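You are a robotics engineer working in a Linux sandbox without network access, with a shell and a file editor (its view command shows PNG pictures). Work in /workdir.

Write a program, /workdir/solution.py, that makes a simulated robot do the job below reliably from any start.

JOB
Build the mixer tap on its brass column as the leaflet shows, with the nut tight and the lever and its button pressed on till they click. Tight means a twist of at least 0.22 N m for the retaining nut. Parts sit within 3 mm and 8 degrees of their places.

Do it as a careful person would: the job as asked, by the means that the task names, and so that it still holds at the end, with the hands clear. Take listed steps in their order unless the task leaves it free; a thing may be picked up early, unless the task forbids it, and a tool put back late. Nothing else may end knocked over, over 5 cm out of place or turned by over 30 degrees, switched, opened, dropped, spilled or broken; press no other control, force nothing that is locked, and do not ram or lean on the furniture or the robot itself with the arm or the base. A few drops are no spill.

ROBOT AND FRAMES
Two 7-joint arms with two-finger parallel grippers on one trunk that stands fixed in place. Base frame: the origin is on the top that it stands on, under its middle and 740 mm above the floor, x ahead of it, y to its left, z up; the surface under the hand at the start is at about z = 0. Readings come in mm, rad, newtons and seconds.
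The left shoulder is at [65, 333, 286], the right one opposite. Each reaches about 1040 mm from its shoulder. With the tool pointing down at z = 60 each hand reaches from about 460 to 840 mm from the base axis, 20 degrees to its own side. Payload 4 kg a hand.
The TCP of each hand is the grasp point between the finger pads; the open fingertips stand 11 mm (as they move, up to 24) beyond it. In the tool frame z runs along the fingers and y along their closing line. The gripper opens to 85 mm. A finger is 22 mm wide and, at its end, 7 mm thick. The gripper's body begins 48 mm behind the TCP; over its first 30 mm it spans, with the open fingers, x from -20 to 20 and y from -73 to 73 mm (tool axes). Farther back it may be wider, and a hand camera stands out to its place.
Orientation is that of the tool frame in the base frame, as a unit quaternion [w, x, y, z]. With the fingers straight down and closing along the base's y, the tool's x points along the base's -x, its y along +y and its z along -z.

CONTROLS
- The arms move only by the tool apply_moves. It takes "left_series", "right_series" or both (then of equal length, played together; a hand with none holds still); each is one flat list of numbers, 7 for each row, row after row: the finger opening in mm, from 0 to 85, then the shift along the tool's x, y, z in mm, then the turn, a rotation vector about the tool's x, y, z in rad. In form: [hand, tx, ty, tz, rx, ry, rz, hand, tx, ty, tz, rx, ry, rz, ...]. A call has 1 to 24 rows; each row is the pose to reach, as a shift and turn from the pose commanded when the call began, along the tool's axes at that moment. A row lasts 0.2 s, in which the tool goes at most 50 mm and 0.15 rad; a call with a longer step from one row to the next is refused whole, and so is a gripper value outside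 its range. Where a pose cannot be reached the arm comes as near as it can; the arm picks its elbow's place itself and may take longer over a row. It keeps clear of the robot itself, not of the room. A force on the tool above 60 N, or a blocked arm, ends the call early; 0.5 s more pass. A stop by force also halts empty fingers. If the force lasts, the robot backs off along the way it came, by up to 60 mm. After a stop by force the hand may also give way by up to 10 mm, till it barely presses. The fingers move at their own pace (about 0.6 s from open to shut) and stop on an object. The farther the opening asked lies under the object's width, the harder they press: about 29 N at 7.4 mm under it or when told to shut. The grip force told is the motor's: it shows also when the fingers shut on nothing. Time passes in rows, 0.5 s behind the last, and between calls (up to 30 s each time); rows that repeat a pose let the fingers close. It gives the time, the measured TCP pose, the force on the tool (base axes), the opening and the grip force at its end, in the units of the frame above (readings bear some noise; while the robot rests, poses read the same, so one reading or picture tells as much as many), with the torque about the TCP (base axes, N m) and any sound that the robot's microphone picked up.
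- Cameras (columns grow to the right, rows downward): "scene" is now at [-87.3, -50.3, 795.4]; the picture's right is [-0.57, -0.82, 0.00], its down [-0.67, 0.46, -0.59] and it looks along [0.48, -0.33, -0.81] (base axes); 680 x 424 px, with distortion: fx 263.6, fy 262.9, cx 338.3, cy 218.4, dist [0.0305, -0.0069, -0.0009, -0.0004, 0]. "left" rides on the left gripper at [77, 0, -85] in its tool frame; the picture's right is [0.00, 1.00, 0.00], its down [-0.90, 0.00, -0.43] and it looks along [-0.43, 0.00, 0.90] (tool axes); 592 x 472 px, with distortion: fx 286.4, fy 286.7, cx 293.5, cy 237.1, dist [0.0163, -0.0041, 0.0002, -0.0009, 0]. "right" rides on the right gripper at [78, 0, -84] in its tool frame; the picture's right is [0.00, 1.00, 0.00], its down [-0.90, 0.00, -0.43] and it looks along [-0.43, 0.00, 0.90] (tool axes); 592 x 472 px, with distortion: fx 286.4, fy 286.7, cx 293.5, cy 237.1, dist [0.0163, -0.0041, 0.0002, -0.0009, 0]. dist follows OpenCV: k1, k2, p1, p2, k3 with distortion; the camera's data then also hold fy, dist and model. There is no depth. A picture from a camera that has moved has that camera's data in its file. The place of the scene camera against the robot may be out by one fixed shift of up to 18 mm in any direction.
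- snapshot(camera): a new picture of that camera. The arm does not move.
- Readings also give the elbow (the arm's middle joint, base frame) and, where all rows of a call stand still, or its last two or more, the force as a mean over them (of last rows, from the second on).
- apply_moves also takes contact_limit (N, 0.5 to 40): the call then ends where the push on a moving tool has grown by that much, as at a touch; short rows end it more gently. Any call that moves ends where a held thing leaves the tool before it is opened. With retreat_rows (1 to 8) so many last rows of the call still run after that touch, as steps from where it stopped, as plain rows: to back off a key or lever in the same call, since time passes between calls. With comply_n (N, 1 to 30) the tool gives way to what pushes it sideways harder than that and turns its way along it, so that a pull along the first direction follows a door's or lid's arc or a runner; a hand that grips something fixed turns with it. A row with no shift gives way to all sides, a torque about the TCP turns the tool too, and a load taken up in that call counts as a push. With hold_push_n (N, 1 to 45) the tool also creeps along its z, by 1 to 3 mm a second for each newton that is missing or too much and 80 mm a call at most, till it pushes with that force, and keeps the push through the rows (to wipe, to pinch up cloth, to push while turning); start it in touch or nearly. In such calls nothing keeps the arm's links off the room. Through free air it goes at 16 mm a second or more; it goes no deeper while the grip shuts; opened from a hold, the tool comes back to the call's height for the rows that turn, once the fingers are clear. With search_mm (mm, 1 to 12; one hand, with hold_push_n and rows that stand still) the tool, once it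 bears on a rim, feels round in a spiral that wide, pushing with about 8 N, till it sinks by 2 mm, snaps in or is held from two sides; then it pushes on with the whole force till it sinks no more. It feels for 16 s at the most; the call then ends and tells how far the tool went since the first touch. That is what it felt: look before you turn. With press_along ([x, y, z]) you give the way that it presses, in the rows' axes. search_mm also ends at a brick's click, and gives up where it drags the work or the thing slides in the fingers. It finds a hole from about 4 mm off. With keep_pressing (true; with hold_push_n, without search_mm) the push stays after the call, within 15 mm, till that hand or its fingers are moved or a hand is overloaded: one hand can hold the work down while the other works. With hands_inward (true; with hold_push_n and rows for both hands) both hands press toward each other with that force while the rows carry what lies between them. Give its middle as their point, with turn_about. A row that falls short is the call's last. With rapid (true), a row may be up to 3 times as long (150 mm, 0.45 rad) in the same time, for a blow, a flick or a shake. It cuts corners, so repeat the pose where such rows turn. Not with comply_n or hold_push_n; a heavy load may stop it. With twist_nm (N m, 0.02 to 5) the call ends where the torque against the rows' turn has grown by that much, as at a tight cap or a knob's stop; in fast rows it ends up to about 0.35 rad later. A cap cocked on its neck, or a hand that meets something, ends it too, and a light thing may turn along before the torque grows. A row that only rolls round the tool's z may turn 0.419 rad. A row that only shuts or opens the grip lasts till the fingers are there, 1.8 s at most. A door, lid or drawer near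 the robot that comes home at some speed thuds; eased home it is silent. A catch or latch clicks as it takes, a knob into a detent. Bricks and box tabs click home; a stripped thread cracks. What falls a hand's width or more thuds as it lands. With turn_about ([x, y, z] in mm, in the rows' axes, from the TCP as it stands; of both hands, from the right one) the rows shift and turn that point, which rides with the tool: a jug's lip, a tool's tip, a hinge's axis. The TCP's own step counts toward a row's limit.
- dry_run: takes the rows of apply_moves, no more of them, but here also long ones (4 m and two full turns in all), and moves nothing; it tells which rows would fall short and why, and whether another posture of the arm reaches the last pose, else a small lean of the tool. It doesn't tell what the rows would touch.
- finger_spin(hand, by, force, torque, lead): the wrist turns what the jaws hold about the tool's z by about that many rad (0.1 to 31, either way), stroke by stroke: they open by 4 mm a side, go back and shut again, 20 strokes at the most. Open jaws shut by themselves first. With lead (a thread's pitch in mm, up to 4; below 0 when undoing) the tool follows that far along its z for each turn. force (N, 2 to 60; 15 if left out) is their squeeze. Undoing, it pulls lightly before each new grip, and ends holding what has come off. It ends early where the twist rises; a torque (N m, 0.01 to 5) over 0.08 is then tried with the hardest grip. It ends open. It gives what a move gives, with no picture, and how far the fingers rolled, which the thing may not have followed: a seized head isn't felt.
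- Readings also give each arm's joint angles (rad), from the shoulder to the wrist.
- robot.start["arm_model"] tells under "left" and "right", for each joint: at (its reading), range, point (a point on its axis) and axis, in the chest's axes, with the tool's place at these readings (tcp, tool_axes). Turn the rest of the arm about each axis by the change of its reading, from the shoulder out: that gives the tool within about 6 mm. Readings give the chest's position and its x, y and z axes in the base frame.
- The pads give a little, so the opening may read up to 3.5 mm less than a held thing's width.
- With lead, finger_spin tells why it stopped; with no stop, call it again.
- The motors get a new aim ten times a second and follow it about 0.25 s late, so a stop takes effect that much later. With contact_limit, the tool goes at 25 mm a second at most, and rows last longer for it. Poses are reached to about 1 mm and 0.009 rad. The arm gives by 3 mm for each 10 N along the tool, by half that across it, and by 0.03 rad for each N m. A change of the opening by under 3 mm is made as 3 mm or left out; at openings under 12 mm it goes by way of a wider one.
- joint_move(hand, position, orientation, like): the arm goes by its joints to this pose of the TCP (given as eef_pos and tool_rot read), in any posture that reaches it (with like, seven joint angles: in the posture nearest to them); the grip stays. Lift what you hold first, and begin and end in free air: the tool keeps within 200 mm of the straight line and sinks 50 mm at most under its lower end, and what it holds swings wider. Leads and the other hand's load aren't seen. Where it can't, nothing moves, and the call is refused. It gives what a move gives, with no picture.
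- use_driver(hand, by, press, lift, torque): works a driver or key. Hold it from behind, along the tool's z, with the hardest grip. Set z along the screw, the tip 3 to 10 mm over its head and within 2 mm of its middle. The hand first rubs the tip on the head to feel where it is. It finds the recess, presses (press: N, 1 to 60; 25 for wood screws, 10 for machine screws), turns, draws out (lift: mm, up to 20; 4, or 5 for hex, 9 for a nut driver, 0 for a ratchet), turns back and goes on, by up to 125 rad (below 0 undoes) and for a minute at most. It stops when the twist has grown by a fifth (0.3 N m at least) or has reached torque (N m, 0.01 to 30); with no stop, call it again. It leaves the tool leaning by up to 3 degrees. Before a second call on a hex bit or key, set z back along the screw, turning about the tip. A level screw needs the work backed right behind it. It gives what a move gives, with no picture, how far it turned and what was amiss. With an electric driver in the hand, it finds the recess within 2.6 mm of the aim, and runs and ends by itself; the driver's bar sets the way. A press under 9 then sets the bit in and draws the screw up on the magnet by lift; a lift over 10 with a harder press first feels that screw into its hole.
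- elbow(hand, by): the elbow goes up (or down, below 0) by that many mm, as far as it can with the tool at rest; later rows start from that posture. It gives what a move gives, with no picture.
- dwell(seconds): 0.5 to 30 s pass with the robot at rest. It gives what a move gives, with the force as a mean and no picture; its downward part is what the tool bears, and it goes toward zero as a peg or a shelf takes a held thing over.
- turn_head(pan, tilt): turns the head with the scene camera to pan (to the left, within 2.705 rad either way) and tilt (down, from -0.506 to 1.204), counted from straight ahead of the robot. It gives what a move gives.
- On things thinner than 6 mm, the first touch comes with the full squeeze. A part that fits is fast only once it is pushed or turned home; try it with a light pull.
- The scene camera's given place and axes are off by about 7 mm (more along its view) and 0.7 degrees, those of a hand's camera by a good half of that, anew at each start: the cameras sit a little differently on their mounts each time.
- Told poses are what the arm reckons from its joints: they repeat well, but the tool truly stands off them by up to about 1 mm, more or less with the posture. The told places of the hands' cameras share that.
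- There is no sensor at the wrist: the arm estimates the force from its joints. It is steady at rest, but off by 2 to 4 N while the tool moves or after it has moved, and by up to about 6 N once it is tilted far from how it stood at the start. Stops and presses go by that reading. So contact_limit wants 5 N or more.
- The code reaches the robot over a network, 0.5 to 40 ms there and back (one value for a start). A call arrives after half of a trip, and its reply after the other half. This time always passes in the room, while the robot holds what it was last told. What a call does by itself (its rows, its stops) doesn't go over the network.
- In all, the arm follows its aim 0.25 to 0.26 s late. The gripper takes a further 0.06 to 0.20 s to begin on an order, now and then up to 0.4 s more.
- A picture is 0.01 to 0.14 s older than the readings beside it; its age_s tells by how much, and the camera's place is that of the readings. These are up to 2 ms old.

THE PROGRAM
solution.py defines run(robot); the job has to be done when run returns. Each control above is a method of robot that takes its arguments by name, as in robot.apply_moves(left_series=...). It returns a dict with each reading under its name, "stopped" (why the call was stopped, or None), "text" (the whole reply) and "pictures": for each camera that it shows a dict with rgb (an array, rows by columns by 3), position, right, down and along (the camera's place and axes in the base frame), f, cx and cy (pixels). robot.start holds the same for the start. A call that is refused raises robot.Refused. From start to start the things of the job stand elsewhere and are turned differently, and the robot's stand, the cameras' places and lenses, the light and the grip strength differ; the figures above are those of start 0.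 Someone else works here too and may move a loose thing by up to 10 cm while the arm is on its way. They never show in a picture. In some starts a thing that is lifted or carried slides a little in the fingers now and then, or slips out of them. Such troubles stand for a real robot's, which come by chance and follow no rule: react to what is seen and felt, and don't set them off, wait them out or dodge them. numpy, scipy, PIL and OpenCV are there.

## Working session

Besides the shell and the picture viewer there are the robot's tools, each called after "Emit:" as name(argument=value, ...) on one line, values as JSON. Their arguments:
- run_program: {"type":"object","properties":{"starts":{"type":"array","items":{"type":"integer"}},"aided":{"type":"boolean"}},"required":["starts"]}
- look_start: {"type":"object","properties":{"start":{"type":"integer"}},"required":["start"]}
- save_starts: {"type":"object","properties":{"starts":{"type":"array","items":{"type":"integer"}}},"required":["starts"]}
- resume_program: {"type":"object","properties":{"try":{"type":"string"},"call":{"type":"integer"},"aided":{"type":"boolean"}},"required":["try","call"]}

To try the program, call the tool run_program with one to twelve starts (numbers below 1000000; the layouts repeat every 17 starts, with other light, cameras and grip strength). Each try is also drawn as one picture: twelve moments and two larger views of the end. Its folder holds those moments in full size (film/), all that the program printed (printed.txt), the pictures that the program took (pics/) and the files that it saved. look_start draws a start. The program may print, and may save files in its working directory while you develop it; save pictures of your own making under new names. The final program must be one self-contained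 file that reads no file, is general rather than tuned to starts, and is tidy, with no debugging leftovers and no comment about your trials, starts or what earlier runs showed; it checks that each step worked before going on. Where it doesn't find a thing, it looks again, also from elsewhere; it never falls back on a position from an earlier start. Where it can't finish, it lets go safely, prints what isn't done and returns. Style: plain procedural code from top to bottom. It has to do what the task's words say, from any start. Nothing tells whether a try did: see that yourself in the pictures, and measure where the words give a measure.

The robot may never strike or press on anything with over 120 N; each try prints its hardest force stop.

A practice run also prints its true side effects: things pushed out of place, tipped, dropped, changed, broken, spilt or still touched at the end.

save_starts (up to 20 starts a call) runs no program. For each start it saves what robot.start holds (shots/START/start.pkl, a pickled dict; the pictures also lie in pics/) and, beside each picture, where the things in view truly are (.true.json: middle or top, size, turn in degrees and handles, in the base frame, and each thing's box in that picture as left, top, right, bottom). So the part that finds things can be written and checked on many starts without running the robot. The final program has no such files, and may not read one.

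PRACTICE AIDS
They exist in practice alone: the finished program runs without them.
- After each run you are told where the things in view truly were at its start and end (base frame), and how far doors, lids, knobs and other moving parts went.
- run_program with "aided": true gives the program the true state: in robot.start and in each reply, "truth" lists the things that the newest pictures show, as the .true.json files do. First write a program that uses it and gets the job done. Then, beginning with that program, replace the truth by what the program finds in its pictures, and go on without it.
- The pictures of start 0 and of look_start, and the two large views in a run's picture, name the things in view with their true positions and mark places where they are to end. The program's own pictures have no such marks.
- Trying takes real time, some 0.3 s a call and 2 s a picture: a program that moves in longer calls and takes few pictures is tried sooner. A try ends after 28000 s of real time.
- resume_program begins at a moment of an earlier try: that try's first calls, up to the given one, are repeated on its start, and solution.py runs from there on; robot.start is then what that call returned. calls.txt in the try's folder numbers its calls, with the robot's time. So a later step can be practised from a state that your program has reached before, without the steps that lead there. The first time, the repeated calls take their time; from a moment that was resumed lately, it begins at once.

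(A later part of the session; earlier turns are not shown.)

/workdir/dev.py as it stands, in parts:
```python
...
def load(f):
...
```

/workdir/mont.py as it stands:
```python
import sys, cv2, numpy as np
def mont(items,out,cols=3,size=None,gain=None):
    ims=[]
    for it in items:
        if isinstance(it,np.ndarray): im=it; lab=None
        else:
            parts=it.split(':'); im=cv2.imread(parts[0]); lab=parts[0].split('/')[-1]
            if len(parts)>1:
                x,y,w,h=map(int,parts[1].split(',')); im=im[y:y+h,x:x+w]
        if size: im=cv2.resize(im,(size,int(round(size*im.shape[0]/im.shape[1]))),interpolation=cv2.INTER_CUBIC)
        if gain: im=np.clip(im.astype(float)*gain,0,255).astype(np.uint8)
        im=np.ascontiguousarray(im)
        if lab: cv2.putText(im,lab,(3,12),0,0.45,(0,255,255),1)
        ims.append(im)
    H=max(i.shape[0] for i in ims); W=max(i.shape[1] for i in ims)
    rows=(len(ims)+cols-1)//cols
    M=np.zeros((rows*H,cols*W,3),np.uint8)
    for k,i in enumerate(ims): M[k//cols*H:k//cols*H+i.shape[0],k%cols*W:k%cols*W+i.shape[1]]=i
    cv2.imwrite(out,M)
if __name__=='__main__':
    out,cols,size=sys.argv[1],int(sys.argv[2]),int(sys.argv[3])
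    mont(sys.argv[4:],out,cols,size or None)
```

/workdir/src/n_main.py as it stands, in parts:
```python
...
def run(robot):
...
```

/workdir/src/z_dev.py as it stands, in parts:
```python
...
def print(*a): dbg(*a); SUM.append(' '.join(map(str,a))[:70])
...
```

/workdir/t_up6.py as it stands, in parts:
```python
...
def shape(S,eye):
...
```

View /workdir/v/a.png

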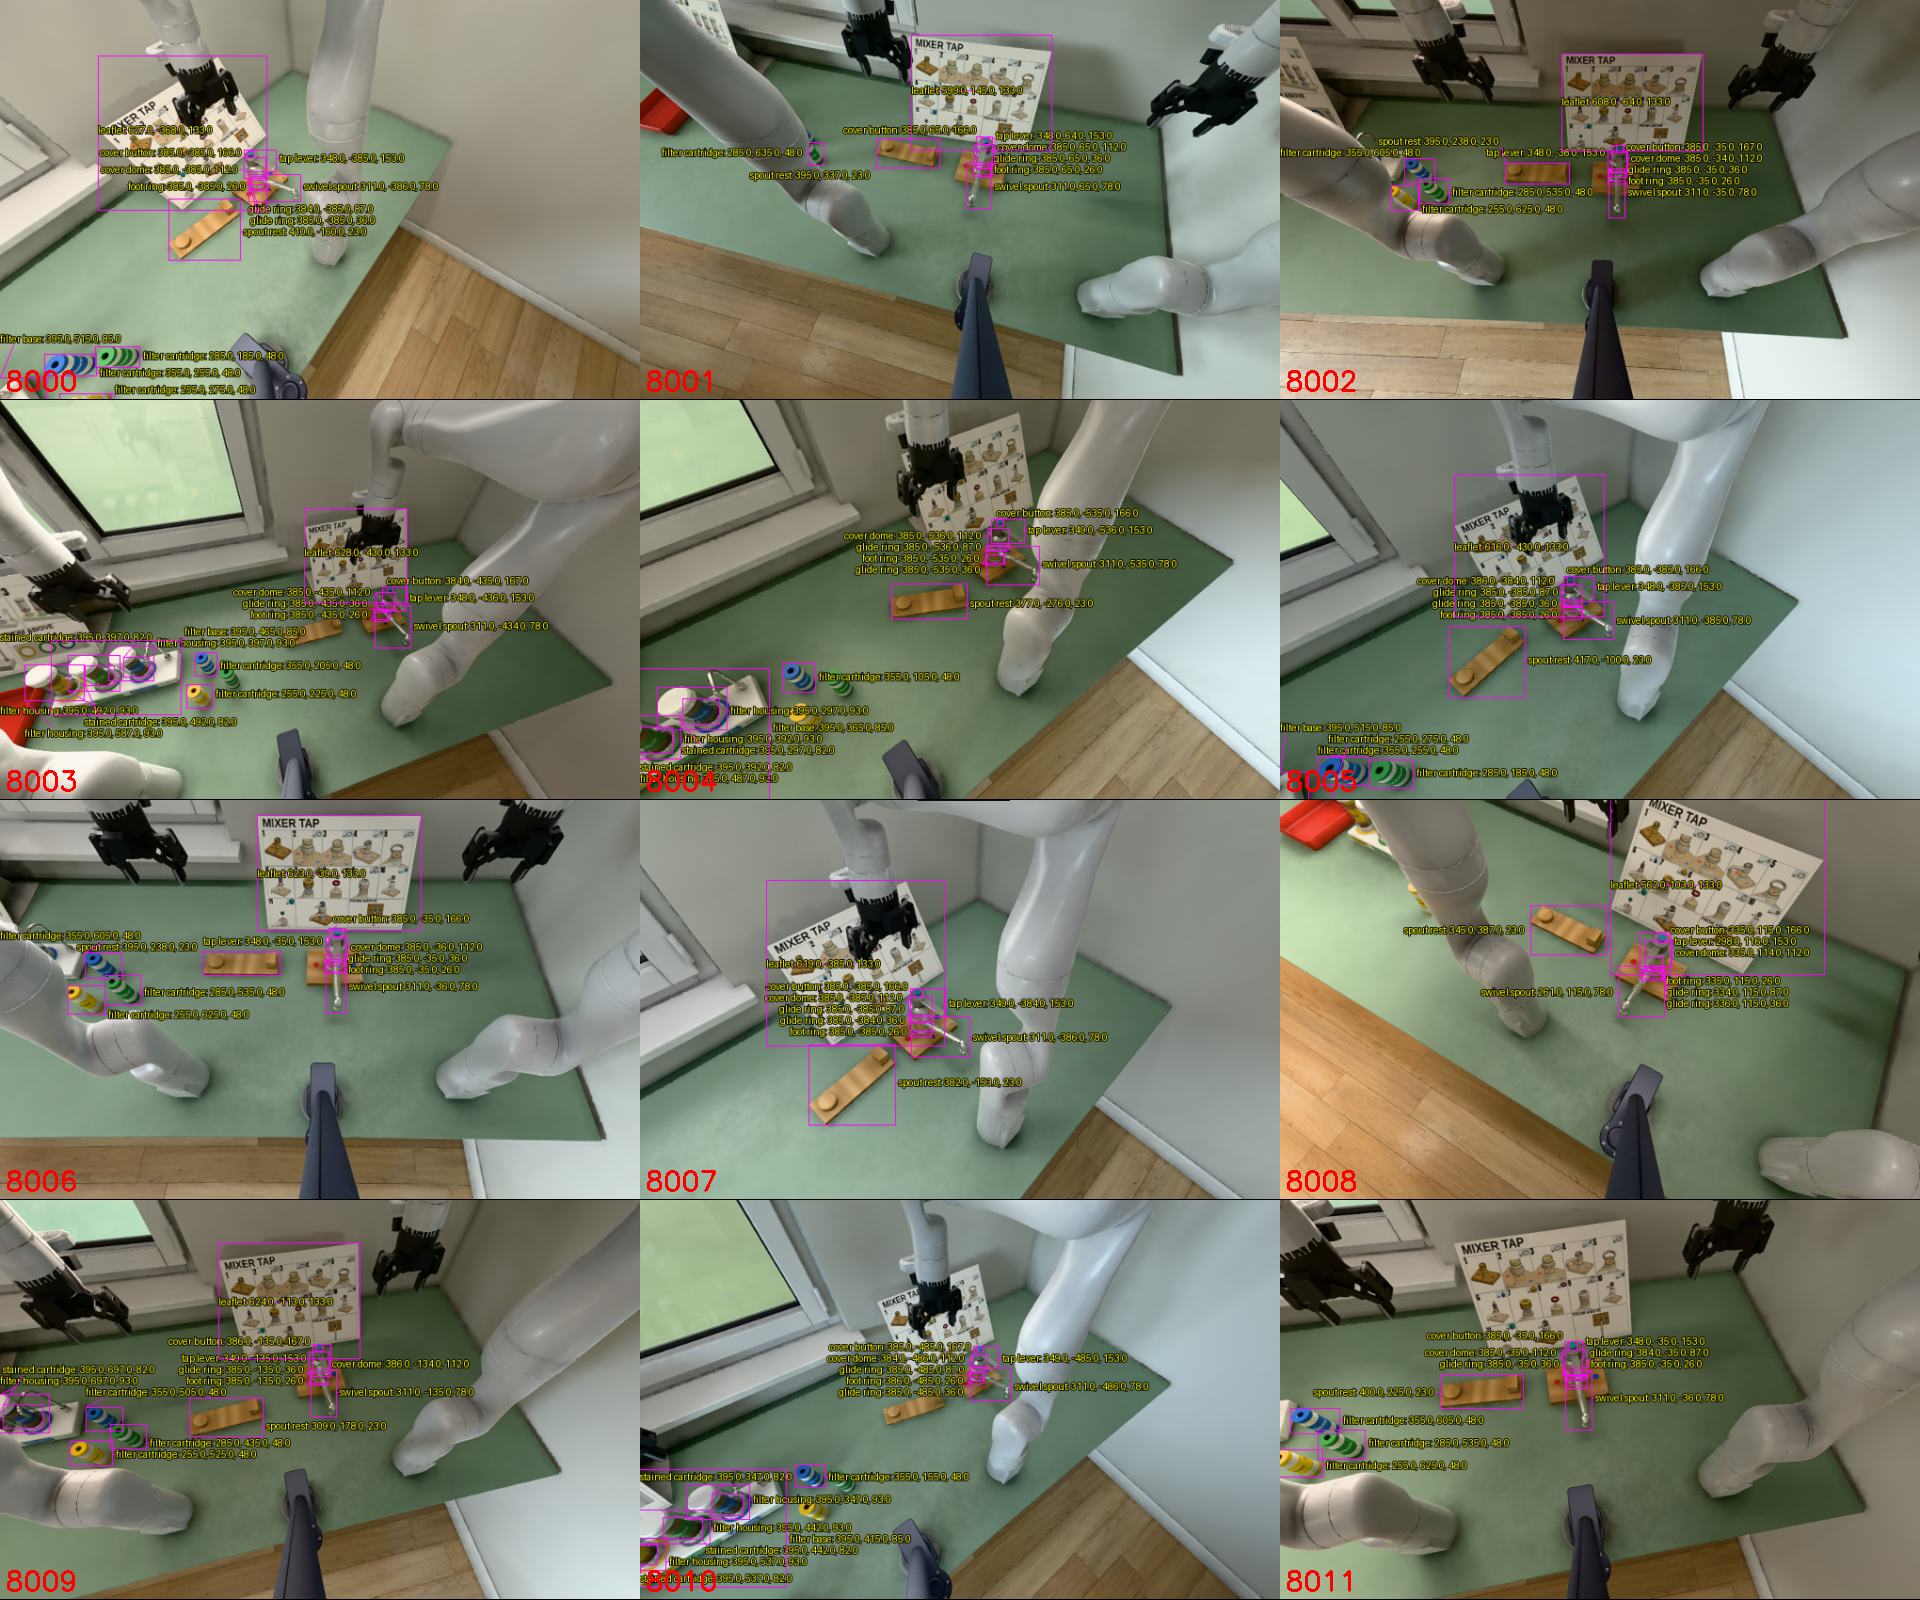

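Emit:
run_program(starts=[8012,8013,8014,8015,8016,8017,8018,8019,8020,8021,8022,8023])

```text
start 8012: the program ran to its end; ended at 1048 s after 588 calls; force stops 0; side effects: none; picture: runs/062_start8012/film.png
truly, at the start (base frame, mm): foot ring middle [218.0, -336.0, 6.0], turned 83.0 degrees; glide ring middle [371.0, -286.0, 4.0], turned -101.0 degrees; swivel spout middle [410.0, 0.0, 28.0], turned 65.0 degrees; glide ring middle [277.0, -631.0, 4.0], turned -133.0 degrees; mixer cartridge middle [370.0, -653.0, 35.0], turned 37.0 degrees; limiter ring middle [142.0, -203.0, 5.0], turned -24.0 degrees; cover dome middle [267.0, -444.0, 22.0], turned -18.0 degrees; retaining nut middle [327.0, -795.0, 15.0], turned -130.0 degrees; tap lever middle [262.0, -543.0, 17.0], turned -100.0 degrees; cover button middle [421.0, -548.0, 8.0], turned -85.0 degrees; spout rest middle [425.0, -119.0, 23.0], turned -6.0 degrees; filter cartridge middle [285.0, 135.0, 48.0], turned 25.0 degrees; filter cartridge middle [355.0, 205.0, 48.0], turned 50.0 degrees
truly, at the end (base frame, mm): foot ring middle [385.0, -435.0, 26.0], turned 18.0 degrees; glide ring middle [386.0, -435.0, 36.0], turned -79.0 degrees; swivel spout middle [311.0, -434.0, 78.0], turned -91.0 degrees; glide ring middle [386.0, -435.0, 87.0], turned -110.0 degrees; cover dome middle [385.0, -435.0, 112.0], turned 35.0 degrees; tap lever middle [348.0, -435.0, 153.0], turned -90.0 degrees; cover button middle [385.0, -435.0, 166.0], turned -40.0 degrees; filter housing middle [395.0, 397.0, 93.0], turned -90.0 degrees; stained cartridge middle [395.0, 397.0, 82.0], turned -10.0 degrees; filter housing middle [395.0, 492.0, 93.0], turned -90.0 degrees; stained cartridge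 middle [395.0, 492.0, 82.0], turned -10.0 degrees; filter cartridge middle [355.0, 205.0, 48.0], turned 50.0 degrees; leaflet middle [604.0, -389.0, 133.0], turned -92.0 degrees; filter cartridge middle [255.0, 225.0, 48.0], turned 0.0 degrees; filter housing middle [395.0, 587.0, 93.0], turned -90.0 degrees; filter base middle [395.0, 465.0, 85.0], turned -90.0 degrees
Trying again, since that ring is not the foot ring.
Trying again, since that ring is not the foot ring.
Trying again, since the right arm was stopped on its way: stopped in row 4 (right hand): the held thing left the tool; the commanded pose is now the measured one.
Trying again, since the right arm was stopped on its way: stopped in row 6 (right hand): the held thing left the tool; the commanded pose is now the measured one.
The tap is built.

start 8013: the program ran to its end; ended at 1072 s after 555 calls; force stops 0; side effects: none; picture: runs/062_start8013/film.png
truly, at the start (base frame, mm): foot ring middle [298.0, 232.0, 6.0], turned -6.0 degrees; glide ring middle [23.0, 167.0, 4.0], turned 68.0 degrees; swivel spout middle [218.0, 446.0, 29.0], turned 125.0 degrees; glide ring middle [439.0, -122.0, 4.0], turned 8.0 degrees; mixer cartridge middle [261.0, 150.0, 35.0], turned 81.0 degrees; cover dome middle [108.0, -34.0, 22.0], turned -108.0 degrees; retaining nut middle [341.0, -205.0, 15.0], turned 106.0 degrees; tap lever middle [168.0, -236.0, 17.0], turned -100.0 degrees; cover button middle [313.0, -60.0, 8.0], turned -159.0 degrees; spout rest middle [395.0, 337.0, 23.0], turned 0.0 degrees; filter cartridge middle [285.0, 635.0, 48.0], turned 25.0 degrees; leaflet middle [578.0, 173.0, 133.0], turned -87.0 degrees; filter cartridge middle [355.0, 705.0, 48.0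], turned 50.0 degrees; filter cartridge middle [255.0, 725.0, 48.0], turned 0.0 degrees
truly, at the end (base frame, mm): foot ring middle [385.0, 65.0, 26.0], turned -30.0 degrees; glide ring middle [384.0, 65.0, 87.0], turned 114.0 degrees; swivel spout middle [311.0, 65.0, 78.0], turned -90.0 degrees; glide ring middle [385.0, 64.0, 36.0], turned 52.0 degrees; cover dome middle [384.0, 65.0, 112.0], turned -82.0 degrees; tap lever middle [348.0, 65.0, 153.0], turned -90.0 degrees; cover button middle [385.0, 65.0, 166.0], turned -136.0 degrees; spout rest middle [395.0, 337.0, 23.0], turned 0.0 degrees; leaflet middle [578.0, 173.0, 133.0], turned -87.0 degrees
Trying again, since that ring is not the foot ring.
Trying again, since that ring is not the foot ring.
The tap is built.

start 8014: the program ran to its end; ended at 858 s after 454 calls; force stops 0; side effects: none; picture: runs/062_start8014/film.png
truly, at the start (base frame, mm): foot ring middle [228.0, 183.0, 6.0], turned -109.0 degrees; glide ring middle [206.0, 65.0, 4.0], turned 84.0 degrees; swivel spout middle [240.0, 280.0, 28.0], turned 86.0 degrees; glide ring middle [229.0, -123.0, 4.0], turned -126.0 degrees; mixer cartridge middle [129.0, 56.0, 35.0], turned -99.0 degrees; limiter ring middle [237.0, 404.0, 5.0], turned -110.0 degrees; cover dome middle [355.0, -82.0, 22.0], turned -103.0 degrees; retaining nut middle [301.0, -366.0, 15.0], turned 119.0 degrees; tap lever middle [437.0, -124.0, 17.0], turned -171.0 degrees; cover button middle [60.0, -176.0, 8.0], turned -66.0 degrees; leaflet middle [558.0, 177.0, 133.0], turned -86.0 degrees; spout rest middle [395.0, 338.0, 23.0], turned 0.0 degrees
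truly, at the end (base frame, mm): foot ring middle [385.0, 65.0, 26.0], turned -112.0 degrees; glide ring middle [385.0, 66.0, 36.0], turned 82.0 degrees; swivel spout middle [311.0, 66.0, 78.0], turned -91.0 degrees; cover dome middle [385.0, 64.0, 112.0], turned -102.0 degrees; tap lever middle [348.0, 64.0, 153.0], turned -90.0 degrees; cover button middle [385.0, 65.0, 166.0], turned 24.0 degrees; spout rest middle [395.0, 338.0, 23.0], turned 0.0 degrees; leaflet middle [558.0, 177.0, 133.0], turned -86.0 degrees
Trying again, since that ring is not the foot ring.
Trying again, since that ring is not the foot ring.
Trying again, since the fingers did not close on the lever as they should.
The tap is built.

start 8015: the program ran to its end; ended at 1060 s after 570 calls; force stops 0; side effects: none; picture: runs/062_start8015/film.png
truly, at the start (base frame, mm): foot ring middle [233.0, -24.0, 6.0], turned 83.0 degrees; glide ring middle [222.0, -267.0, 4.0], turned 75.0 degrees; swivel spout middle [471.0, -146.0, 36.0], turned 104.0 degrees; glide ring middle [278.0, -747.0, 4.0], turned -131.0 degrees; mixer cartridge middle [406.0, -698.0, 35.0], turned 65.0 degrees; limiter ring middle [226.0, -105.0, 5.0], turned 65.0 degrees; cover dome middle [379.0, -618.0, 22.0], turned -73.0 degrees; retaining nut middle [262.0, -591.0, 15.0], turned -61.0 degrees; tap lever middle [223.0, -428.0, 17.0], turned -2.0 degrees; cover button middle [162.0, -711.0, 8.0], turned 74.0 degrees; spout rest middle [421.0, -138.0, 23.0], turned 14.0 degrees; filter cartridge middle [285.0, 135.0, 48.0], turned 25.0 degrees; filter cartridge middle [355.0, 205.0, 48.0], turned 50.0 degrees; leaflet middle [627.0, -433.0, 133.0], turned -92.0 degrees
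truly, at the end (base frame, mm): foot ring middle [385.0, -435.0, 26.0], turned -15.0 degrees; glide ring middle [385.0, -435.0, 87.0], turned 8.0 degrees; swivel spout middle [311.0, -436.0, 78.0], turned -89.0 degrees; glide ring middle [386.0, -435.0, 36.0], turned -110.0 degrees; cover dome middle [385.0, -435.0, 112.0], turned -46.0 degrees; tap lever middle [348.0, -435.0, 153.0], turned -90.0 degrees; cover button middle [385.0, -435.0, 166.0], turned 142.0 degrees; filter housing middle [395.0, 397.0, 93.0], turned -90.0 degrees; stained cartridge middle [395.0, 397.0, 82.0], turned -10.0 degrees; filter housing middle [395.0, 492.0, 93.0], turned -90.0 degrees; stained cartridge middle [395.0, 492.0, 82.0], turned -10.0 degrees; filter cartridge middle [355.0, 205.0, 48.0], turned 50.0 degrees; filter cartridge middle [255.0, 225.0, 48.0], turned 0.0 degrees; filter base middle [395.0, 465.0, 85.0], turned -90.0 degrees; leaflet middle [627.0, -433.0, 133.0], turned -92.0 degrees; filter cartridge middle [285.0, 135.0, 48.0], turned 25.0 degrees
Trying again, since that ring is not the foot ring.
Trying again, since that ring is not the foot ring.
Trying again, since the right arm was stopped on its way: stopped in row 5 (right hand): the held thing left the tool; the commanded pose is now the measured one.
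The tap is built.

start 8016: the program ran to its end; ended at 1171 s after 630 calls; force stops 0; side effects: none; picture: runs/062_start8016/film.png
truly, at the start (base frame, mm): foot ring middle [211.0, -261.0, 6.0], turned -144.0 degrees; glide ring middle [222.0, -537.0, 4.0], turned 21.0 degrees; swivel spout middle [447.0, -168.0, 28.0], turned -149.0 degrees; glide ring middle [375.0, -824.0, 4.0], turned -58.0 degrees; mixer cartridge middle [134.0, -834.0, 35.0], turned -145.0 degrees; limiter ring middle [466.0, -405.0, 5.0], turned 113.0 degrees; cover dome middle [378.0, -938.0, 22.0], turned 25.0 degrees; retaining nut middle [180.0, -740.0, 15.0], turned -9.0 degrees; tap lever middle [426.0, -744.0, 17.0], turned -94.0 degrees; cover button middle [479.0, -636.0, 8.0], turned -105.0 degrees; filter cartridge middle [355.0, 105.0, 48.0], turned 50.0 degrees; filter cartridge middle [285.0, 35.0, 48.0], turned 25.0 degrees; spout rest middle [385.0, -239.0, 23.0], turned 4.0 degrees; filter housing middle [395.0, 297.0, 93.0], turned -90.0 degrees; filter cartridge middle [255.0, 125.0, 48.0], turned 0.0 degrees; stained cartridge middle [395.0, 297.0, 82.0], turned -10.0 degrees
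truly, at the end (base frame, mm): foot ring middle [385.0, -535.0, 26.0], turned 173.0 degrees; glide ring middle [385.0, -535.0, 36.0], turned 45.0 degrees; swivel spout middle [311.0, -535.0, 78.0], turned -90.0 degrees; glide ring middle [385.0, -535.0, 87.0], turned 3.0 degrees; limiter ring middle [384.0, -535.0, 126.0], turned 90.0 degrees; cover dome middle [386.0, -534.0, 112.0], turned 47.0 degrees; tap lever middle [348.0, -535.0, 153.0], turned -90.0 degrees; cover button middle [385.0, -534.0, 166.0], turned -128.0 degrees; filter housing middle [395.0, 297.0, 93.0], turned -90.0 degrees; stained cartridge middle [395.0, 297.0, 82.0], turned -10.0 degrees; filter base middle [395.0, 365.0, 85.0], turned -90.0 degrees; spout rest middle [385.0, -239.0, 23.0], turned 4.0 degrees; filter cartridge middle [355.0, 105.0, 48.0], turned 50.0 degrees; filter cartridge middle [255.0, 125.0, 48.0], turned 0.0 degrees; leaflet middle [612.0, -521.0, 133.0], turned -87.0 degrees; filter cartridge middle [285.0, 35.0, 48.0], turned 25.0 degrees
Trying again, since that ring is not the foot ring.
Trying again, since that ring is not the foot ring.
Trying again, since the fingers did not close on the glide ring as they should.
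Trying again, since the right arm was stopped on its way: stopped in row 1 (right hand): the held thing left the tool; the commanded pose is now the measured one.
Trying again, since the right arm was stopped on its way: stopped in row 13 (right hand): the held thing left the tool; the commanded pose is now the measured one.
The tap is built.

start 8017: the program ran to its end; ended at 681 s after 347 calls; force stops 0; side effects: none; picture: runs/062_start8017/film.png
truly, at the start (base frame, mm): foot ring middle [210.0, -388.0, 6.0], turned -130.0 degrees; glide ring middle [157.0, -184.0, 4.0], turned -52.0 degrees; swivel spout middle [400.0, -157.0, 28.0], turned 88.0 degrees; glide ring middle [159.0, -485.0, 4.0], turned 27.0 degrees; mixer cartridge middle [472.0, -503.0, 35.0], turned 106.0 degrees; limiter ring middle [196.0, -100.0, 5.0], turned 160.0 degrees; cover dome middle [336.0, -617.0, 22.0], turned 172.0 degrees; retaining nut middle [194.0, -729.0, 15.0], turned 97.0 degrees; tap lever middle [162.0, -565.0, 17.0], turned -88.0 degrees; cover button middle [346.0, -548.0, 8.0], turned 175.0 degrees; spout rest middle [411.0, -152.0, 23.0], turned -8.0 degrees; filter cartridge middle [285.0, 185.0, 48.0], turned 25.0 degrees
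truly, at the end (base frame, mm): foot ring middle [385.0, -385.0, 26.0], turned -177.0 degrees; glide ring middle [386.0, -384.0, 36.0], turned -95.0 degrees; swivel spout middle [311.0, -385.0, 78.0], turned -90.0 degrees; glide ring middle [386.0, -385.0, 87.0], turned 72.0 degrees; mixer cartridge middle [384.0, -385.0, 117.0], turned -91.0 degrees; cover dome middle [385.0, -384.0, 112.0], turned -142.0 degrees; tap lever middle [349.0, -385.0, 153.0], turned -90.0 degrees; cover button middle [386.0, -385.0, 166.0], turned -162.0 degrees; filter housing middle [395.0, 447.0, 93.0], turned -90.0 degrees; stained cartridge middle [395.0, 447.0, 82.0], turned -10.0 degrees; filter cartridge middle [355.0, 255.0, 48.0], turned 50.0 degrees; filter cartridge middle [255.0, 275.0, 48.0], turned 0.0 degrees; filter cartridge middle [285.0, 185.0, 48.0], turned 25.0 degrees; leaflet middle [627.0, -368.0, 133.0], turned -88.0 degrees; filter base middle [395.0, 515.0, 85.0], turned -90.0 degrees; spout rest middle [413.0, -146.0, 23.0], turned -8.0 degrees
Trying again, since that ring is not the foot ring.
Trying again, since no hand can take the mounted spout.
The tap is built.

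start 8018: the program ran to its end; ended at 968 s after 519 calls; force stops 0; side effects: none; picture: runs/062_start8018/film.png
truly, at the start (base frame, mm): foot ring middle [40.0, 201.0, 6.0], turned 50.0 degrees; glide ring middle [223.0, 342.0, 4.0], turned -113.0 degrees; swivel spout middle [256.0, 472.0, 28.0], turned 119.0 degrees; glide ring middle [106.0, 5.0, 4.0], turned 67.0 degrees; mixer cartridge middle [283.0, 222.0, 35.0], turned 72.0 degrees; cover dome middle [298.0, -397.0, 22.0], turned -87.0 degrees; retaining nut middle [275.0, 13.0, 15.0], turned 58.0 degrees; tap lever middle [401.0, -131.0, 17.0], turned 151.0 degrees; cover button middle [309.0, -195.0, 8.0], turned 25.0 degrees; spout rest middle [395.0, 338.0, 23.0], turned 0.0 degrees; leaflet middle [599.0, 145.0, 133.0], turned -86.0 degrees
truly, at the end (base frame, mm): foot ring middle [385.0, 65.0, 26.0], turned 30.0 degrees; glide ring middle [385.0, 65.0, 36.0], turned -158.0 degrees; swivel spout middle [311.0, 65.0, 78.0], turned -90.0 degrees; glide ring middle [385.0, 65.0, 87.0], turned 44.0 degrees; cover dome middle [386.0, 65.0, 112.0], turned -21.0 degrees; tap lever middle [348.0, 64.0, 153.0], turned -90.0 degrees; cover button middle [385.0, 65.0, 166.0], turned 47.0 degrees; spout rest middle [395.0, 338.0, 23.0], turned 0.0 degrees; leaflet middle [599.0, 145.0, 133.0], turned -86.0 degrees; filter cartridge middle [285.0, 635.0, 48.0], turned 25.0 degrees
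Trying again, since that ring is not the foot ring.
Trying again, since that ring is not the foot ring.
The tap is built.

start 8019: the program ran to its end; ended at 1552 s after 800 calls; force stops 0; side effects: none; picture: runs/062_start8019/film.png
truly, at the start (base frame, mm): foot ring middle [256.0, 257.0, 6.0], turned -140.0 degrees; glide ring middle [215.0, 409.0, 4.0], turned 38.0 degrees; swivel spout middle [237.0, 33.0, 28.0], turned -51.0 degrees; glide ring middle [176.0, -172.0, 4.0], turned 1.0 degrees; mixer cartridge middle [423.0, -273.0, 35.0], turned -109.0 degrees; limiter ring middle [145.0, 199.0, 5.0], turned 63.0 degrees; cover dome middle [378.0, -183.0, 22.0], turned 155.0 degrees; retaining nut middle [309.0, -475.0, 15.0], turned -6.0 degrees; tap lever middle [315.0, -301.0, 17.0], turned 29.0 degrees; cover button middle [142.0, -256.0, 8.0], turned -163.0 degrees; leaflet middle [608.0, -64.0, 133.0], turned -88.0 degrees; spout rest middle [395.0, 238.0, 23.0], turned 0.0 degrees
truly, at the end (base frame, mm): foot ring middle [385.0, -35.0, 26.0], turned -164.0 degrees; glide ring middle [385.0, -35.0, 36.0], turned 15.0 degrees; swivel spout middle [311.0, -37.0, 78.0], turned -89.0 degrees; glide ring middle [385.0, -35.0, 87.0], turned 151.0 degrees; limiter ring middle [385.0, -35.0, 126.0], turned -5.0 degrees; cover dome middle [385.0, -35.0, 112.0], turned 27.0 degrees; tap lever middle [348.0, -35.0, 153.0], turned -90.0 degrees; cover button middle [385.0, -34.0, 166.0], turned 127.0 degrees; spout rest middle [395.0, 238.0, 23.0], turned 0.0 degrees; filter cartridge middle [285.0, 535.0, 48.0], turned 25.0 degrees; filter cartridge middle [355.0, 605.0, 48.0], turned 50.0 degrees; leaflet middle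 [608.0, -64.0, 133.0], turned -88.0 degrees; filter cartridge middle [255.0, 625.0, 48.0], turned 0.0 degrees
Trying again, since that ring is not the foot ring.
Trying again, since that ring is not the foot ring.
Trying again, since the right arm was stopped on its way: stopped in row 8 (right hand): the held thing left the tool; the commanded pose is now the measured one.
Trying again, since the right arm was stopped on its way: stopped in row 6 (right hand): the held thing left the tool; the commanded pose is now the measured one.
The tap is built.

start 8020: the program ran to its end; ended at 832 s after 454 calls; force stops 0; side effects: none; picture: runs/062_start8020/film.png
truly, at the start (base frame, mm): foot ring middle [239.0, -397.0, 6.0], turned -170.0 degrees; glide ring middle [280.0, 29.0, 4.0], turned 129.0 degrees; swivel spout middle [235.0, -156.0, 28.0], turned -87.0 degrees; glide ring middle [265.0, -487.0, 4.0], turned -180.0 degrees; mixer cartridge middle [309.0, -303.0, 35.0], turned -43.0 degrees; limiter ring middle [240.0, -269.0, 5.0], turned 11.0 degrees; cover dome middle [449.0, -644.0, 22.0], turned 122.0 degrees; retaining nut middle [180.0, -614.0, 15.0], turned -126.0 degrees; tap lever middle [481.0, -417.0, 17.0], turned -3.0 degrees; cover button middle [275.0, -585.0, 8.0], turned 53.0 degrees; leaflet middle [628.0, -430.0, 133.0], turned -89.0 degrees; spout rest middle [395.0, -163.0, 23.0], turned 0.0 degrees; filter cartridge middle [285.0, 135.0, 48.0], turned 25.0 degrees; filter cartridge middle [355.0, 205.0, 48.0], turned 50.0 degrees
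truly, at the end (base frame, mm): foot ring middle [385.0, -435.0, 26.0], turned -118.0 degrees; glide ring middle [385.0, -435.0, 36.0], turned 108.0 degrees; swivel spout middle [311.0, -434.0, 78.0], turned -91.0 degrees; glide ring middle [385.0, -435.0, 87.0], turned 126.0 degrees; mixer cartridge middle [384.0, -435.0, 117.0], turned -91.0 degrees; limiter ring middle [385.0, -436.0, 126.0], turned -11.0 degrees; cover dome middle [385.0, -435.0, 112.0], turned 143.0 degrees; tap lever middle [349.0, -436.0, 153.0], turned -89.0 degrees; cover button middle [385.0, -435.0, 166.0], turned 76.0 degrees; filter housing middle [395.0, 397.0, 93.0], turned -90.0 degrees; stained cartridge middle [395.0, 397.0, 82.0], turned -10.0 degrees; filter housing middle [395.0, 492.0, 93.0], turned -90.0 degrees; stained cartridge middle [395.0, 492.0, 82.0], turned -10.0 degrees; filter cartridge middle [355.0, 205.0, 48.0], turned 50.0 degrees; filter cartridge middle [255.0, 225.0, 48.0], turned 0.0 degrees; filter base middle [395.0, 465.0, 85.0], turned -90.0 degrees
Trying again, since that ring is not the foot ring.
Trying again, since that ring is not the foot ring.
The tap is built.

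start 8021: the program ran to its end; ended at 784 s after 422 calls; force stops 0; side effects: none; picture: runs/062_start8021/film.png
truly, at the start (base frame, mm): foot ring middle [154.0, -558.0, 6.0], turned -124.0 degrees; glide ring middle [161.0, -251.0, 4.0], turned 88.0 degrees; swivel spout middle [330.0, -172.0, 32.0], turned 31.0 degrees; mixer cartridge middle [321.0, -427.0, 35.0], turned 99.0 degrees; limiter ring middle [235.0, -524.0, 5.0], turned -4.0 degrees; cover dome middle [189.0, -732.0, 22.0], turned 156.0 degrees; retaining nut middle [304.0, -776.0, 15.0], turned 7.0 degrees; tap lever middle [445.0, -780.0, 17.0], turned 3.0 degrees; cover button middle [299.0, -696.0, 8.0], turned 60.0 degrees; filter cartridge middle [285.0, 35.0, 48.0], turned 25.0 degrees; filter cartridge middle [355.0, 105.0, 48.0], turned 50.0 degrees; filter cartridge middle [255.0, 125.0, 48.0], turned 0.0 degrees; spout rest middle [377.0, -276.0, 23.0], turned -27.0 degrees
truly, at the end (base frame, mm): foot ring middle [385.0, -535.0, 26.0], turned -62.0 degrees; glide ring middle [385.0, -535.0, 36.0], turned -4.0 degrees; swivel spout middle [311.0, -535.0, 78.0], turned -90.0 degrees; glide ring middle [385.0, -535.0, 87.0], turned -66.0 degrees; mixer cartridge middle [383.0, -535.0, 117.0], turned -90.0 degrees; cover dome middle [384.0, -535.0, 112.0], turned -114.0 degrees; tap lever middle [348.0, -535.0, 153.0], turned -90.0 degrees; cover button middle [385.0, -535.0, 166.0], turned 82.0 degrees; filter housing middle [395.0, 297.0, 93.0], turned -90.0 degrees; filter housing middle [395.0, 392.0, 93.0], turned -90.0 degrees; stained cartridge middle [395.0, 297.0, 82.0], turned -10.0 degrees; stained cartridge middle [395.0, 392.0,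 82.0], turned -10.0 degrees; filter housing middle [395.0, 487.0, 93.0], turned -90.0 degrees; stained cartridge middle [395.0, 487.0, 82.0], turned -10.0 degrees; filter base middle [395.0, 365.0, 85.0], turned -90.0 degrees; spout rest middle [377.0, -276.0, 23.0], turned -27.0 degrees
Trying again, since the fingers did not close on the glide ring as they should.
The tap is built.

start 8022: the program ran to its end; ended at 789 s after 401 calls; force stops 0; side effects: none; picture: runs/062_start8022/film.png
truly, at the start (base frame, mm): foot ring middle [215.0, -435.0, 6.0], turned -168.0 degrees; glide ring middle [140.0, -175.0, 4.0], turned -19.0 degrees; swivel spout middle [358.0, 13.0, 28.0], turned -1.0 degrees; glide ring middle [223.0, -592.0, 4.0], turned 35.0 degrees; mixer cartridge middle [221.0, -704.0, 35.0], turned 121.0 degrees; limiter ring middle [263.0, -221.0, 5.0], turned -86.0 degrees; cover dome middle [419.0, -604.0, 22.0], turned 12.0 degrees; retaining nut middle [336.0, -547.0, 15.0], turned 160.0 degrees; tap lever middle [287.0, -334.0, 17.0], turned 106.0 degrees; cover button middle [319.0, -801.0, 8.0], turned 44.0 degrees; spout rest middle [417.0, -100.0, 23.0], turned 10.0 degrees; filter cartridge middle [285.0, 185.0, 48.0], turned 25.0 degrees; filter cartridge middle [355.0, 255.0, 48.0], turned 50.0 degrees
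truly, at the end (base frame, mm): foot ring middle [385.0, -385.0, 26.0], turned -98.0 degrees; swivel spout middle [311.0, -383.0, 78.0], turned -91.0 degrees; glide ring middle [385.0, -384.0, 36.0], turned 124.0 degrees; cover dome middle [385.0, -384.0, 112.0], turned 34.0 degrees; tap lever middle [349.0, -385.0, 153.0], turned -90.0 degrees; cover button middle [386.0, -385.0, 166.0], turned 87.0 degrees; filter housing middle [395.0, 447.0, 93.0], turned -90.0 degrees; stained cartridge middle [395.0, 447.0, 82.0], turned -10.0 degrees; filter cartridge middle [355.0, 255.0, 48.0], turned 50.0 degrees; filter housing middle [395.0, 542.0, 93.0], turned -90.0 degrees; filter cartridge middle [255.0, 275.0, 48.0], turned 0.0 degrees; stained cartridge middle [395.0, 542.0, 82.0], turned -10.0 degrees; filter cartridge middle [285.0, 185.0, 48.0], turned 25.0 degrees; leaflet middle [616.0, -430.0, 133.0], turned -91.0 degrees; filter base middle [395.0, 515.0, 85.0], turned -90.0 degrees; filter housing middle [395.0, 637.0, 93.0], turned -90.0 degrees
Trying again, since that ring is not the foot ring.
The tap is built.

start 8023: the program ran to its end; ended at 796 s after 407 calls; force stops 0; side effects: none; picture: runs/062_start8023/film.png
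truly, at the start (base frame, mm): foot ring middle [192.0, 22.0, 6.0], turned -68.0 degrees; glide ring middle [283.0, 143.0, 4.0], turned 138.0 degrees; swivel spout middle [271.0, 356.0, 28.0], turned 36.0 degrees; glide ring middle [209.0, -134.0, 4.0], turned -163.0 degrees; mixer cartridge middle [184.0, -416.0, 35.0], turned -22.0 degrees; limiter ring middle [108.0, 224.0, 5.0], turned 101.0 degrees; cover dome middle [181.0, -254.0, 22.0], turned 172.0 degrees; retaining nut middle [359.0, -276.0, 15.0], turned 85.0 degrees; tap lever middle [409.0, -388.0, 17.0], turned -128.0 degrees; cover button middle [291.0, -171.0, 8.0], turned -61.0 degrees; leaflet middle [623.0, -39.0, 133.0], turned -90.0 degrees
truly, at the end (base frame, mm): foot ring middle [385.0, -35.0, 26.0], turned -112.0 degrees; glide ring middle [386.0, -35.0, 36.0], turned -179.0 degrees; swivel spout middle [311.0, -35.0, 78.0], turned -90.0 degrees; glide ring middle [385.0, -34.0, 87.0], turned -117.0 degrees; cover dome middle [385.0, -35.0, 112.0], turned -126.0 degrees; tap lever middle [348.0, -35.0, 153.0], turned -91.0 degrees; cover button middle [385.0, -35.0, 166.0], turned -61.0 degrees; spout rest middle [395.0, 238.0, 23.0], turned 0.0 degrees; filter cartridge middle [285.0, 535.0, 48.0], turned 25.0 degrees; filter cartridge middle [355.0, 605.0, 48.0], turned 50.0 degrees; filter cartridge middle [255.0, 625.0, 48.0], turned 0.0 degrees; leaflet middle [623.0, -39.0, 133.0], turned -90.0 degrees
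The tap is built.
```

```bash
cd /workdir; cat > t_tapcrop.py <<'E'
import json,glob,cv2,numpy as np,sys
from mont import mont
def crops(run,c,R=60,S=240):
    out=[]
    for f in sorted(glob.glob(f'runs/{run}/pics/*.png')):
        n=int(f.split('/')[-1].split('_')[0]); j=json.load(open(f[:-4]+'.json')); p=np.array(c,float)-j['position']; d=p@j['along']
        if d<50 or 'scene' in f: continue
        u=j['cx']+j['f']*(p@j['right'])/d; v=j['cy']+j['f']*(p@j['down'])/d
        if not(30<u<560 and 30<v<270) or d>380: continue
        k=S/2/(R*286/d); im=cv2.warpAffine(cv2.imread(f),np.array([[k,0,S/2-k*u],[0,k,S/2-k*v]]),(S,S),flags=cv2.INTER_CUBIC)
        cv2.putText(im,f"{run[-4:]} {n}",(3,14),0,0.5,(0,255,255),1); out.append(im)
    return out
if __name__=='__main__':
    a=crops('062_start8014',[385,65,90]); b=crops('062_start8022',[385,-385,90]); print(len(a),len(b))
    mont(a[-16:]+b[-16:],'v/a.png',8,240)
E
python t_tapcrop.py
```

```text
19 14
```

View /workdir/v/a.png

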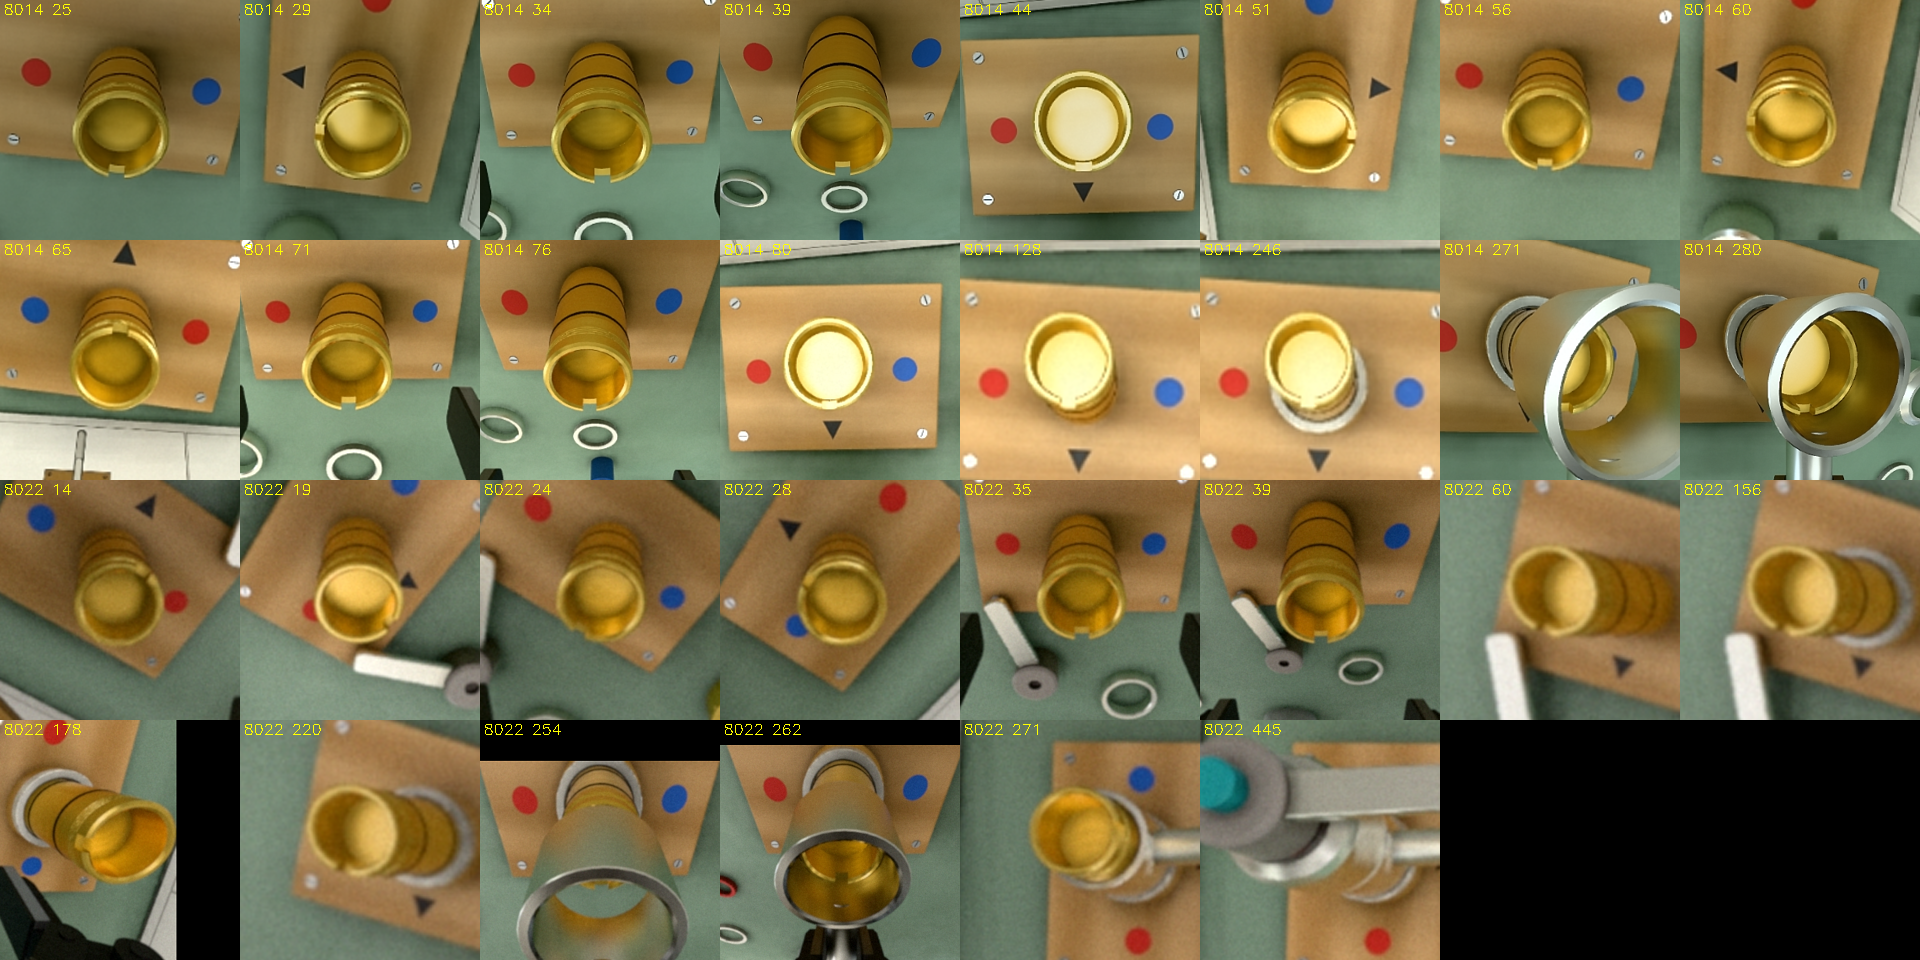

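```bash
cd /workdir; python - <<'E'
import glob,cv2,numpy as np,json
from mont import mont
ims=[]
for run,c in (('062_start8014',[385,65,85]),('062_start8022',[385,-385,85])):
    j=json.load(open(f'runs/{run}/pics/000_scene.json')); p=np.array(c,float)-j['position']; d=p@j['along']
    for f in sorted(glob.glob(f'runs/{run}/film/*.png'))[6:]:
        im=cv2.imread(f); s=im.shape[1]/680
        u=(j['cx']+j['f']*(p@j['right'])/d)*s; v=(j['cy']+j['f']*(p@j['down'])/d)*s; k=150/(45*s)
        o=cv2.warpAffine(im,np.array([[k,0,150-k*u],[0,k,150-k*v]]),(300,300),flags=cv2.INTER_CUBIC); cv2.putText(o,run[-4:]+' '+f.split('_')[-1][:-4],(3,14),0,0.5,(0,255,255),1); ims.append(o)
mont(ims,'v/a.png',6,300)
ims=[]
for f in sorted(glob.glob('runs/062_*/film.png')):
    im=cv2.imread(f)[600:1000,:640].copy(); cv2.putText(im,f.split('start')[1][:4],(5,390),0,0.9,(0,0,255),2); ims.append(im)
cv2.imwrite('v/b.png',np.vstack([np.hstack(ims[i:i+3]) for i in range(0,12,3)]))
E
```

```text
(no output)
```

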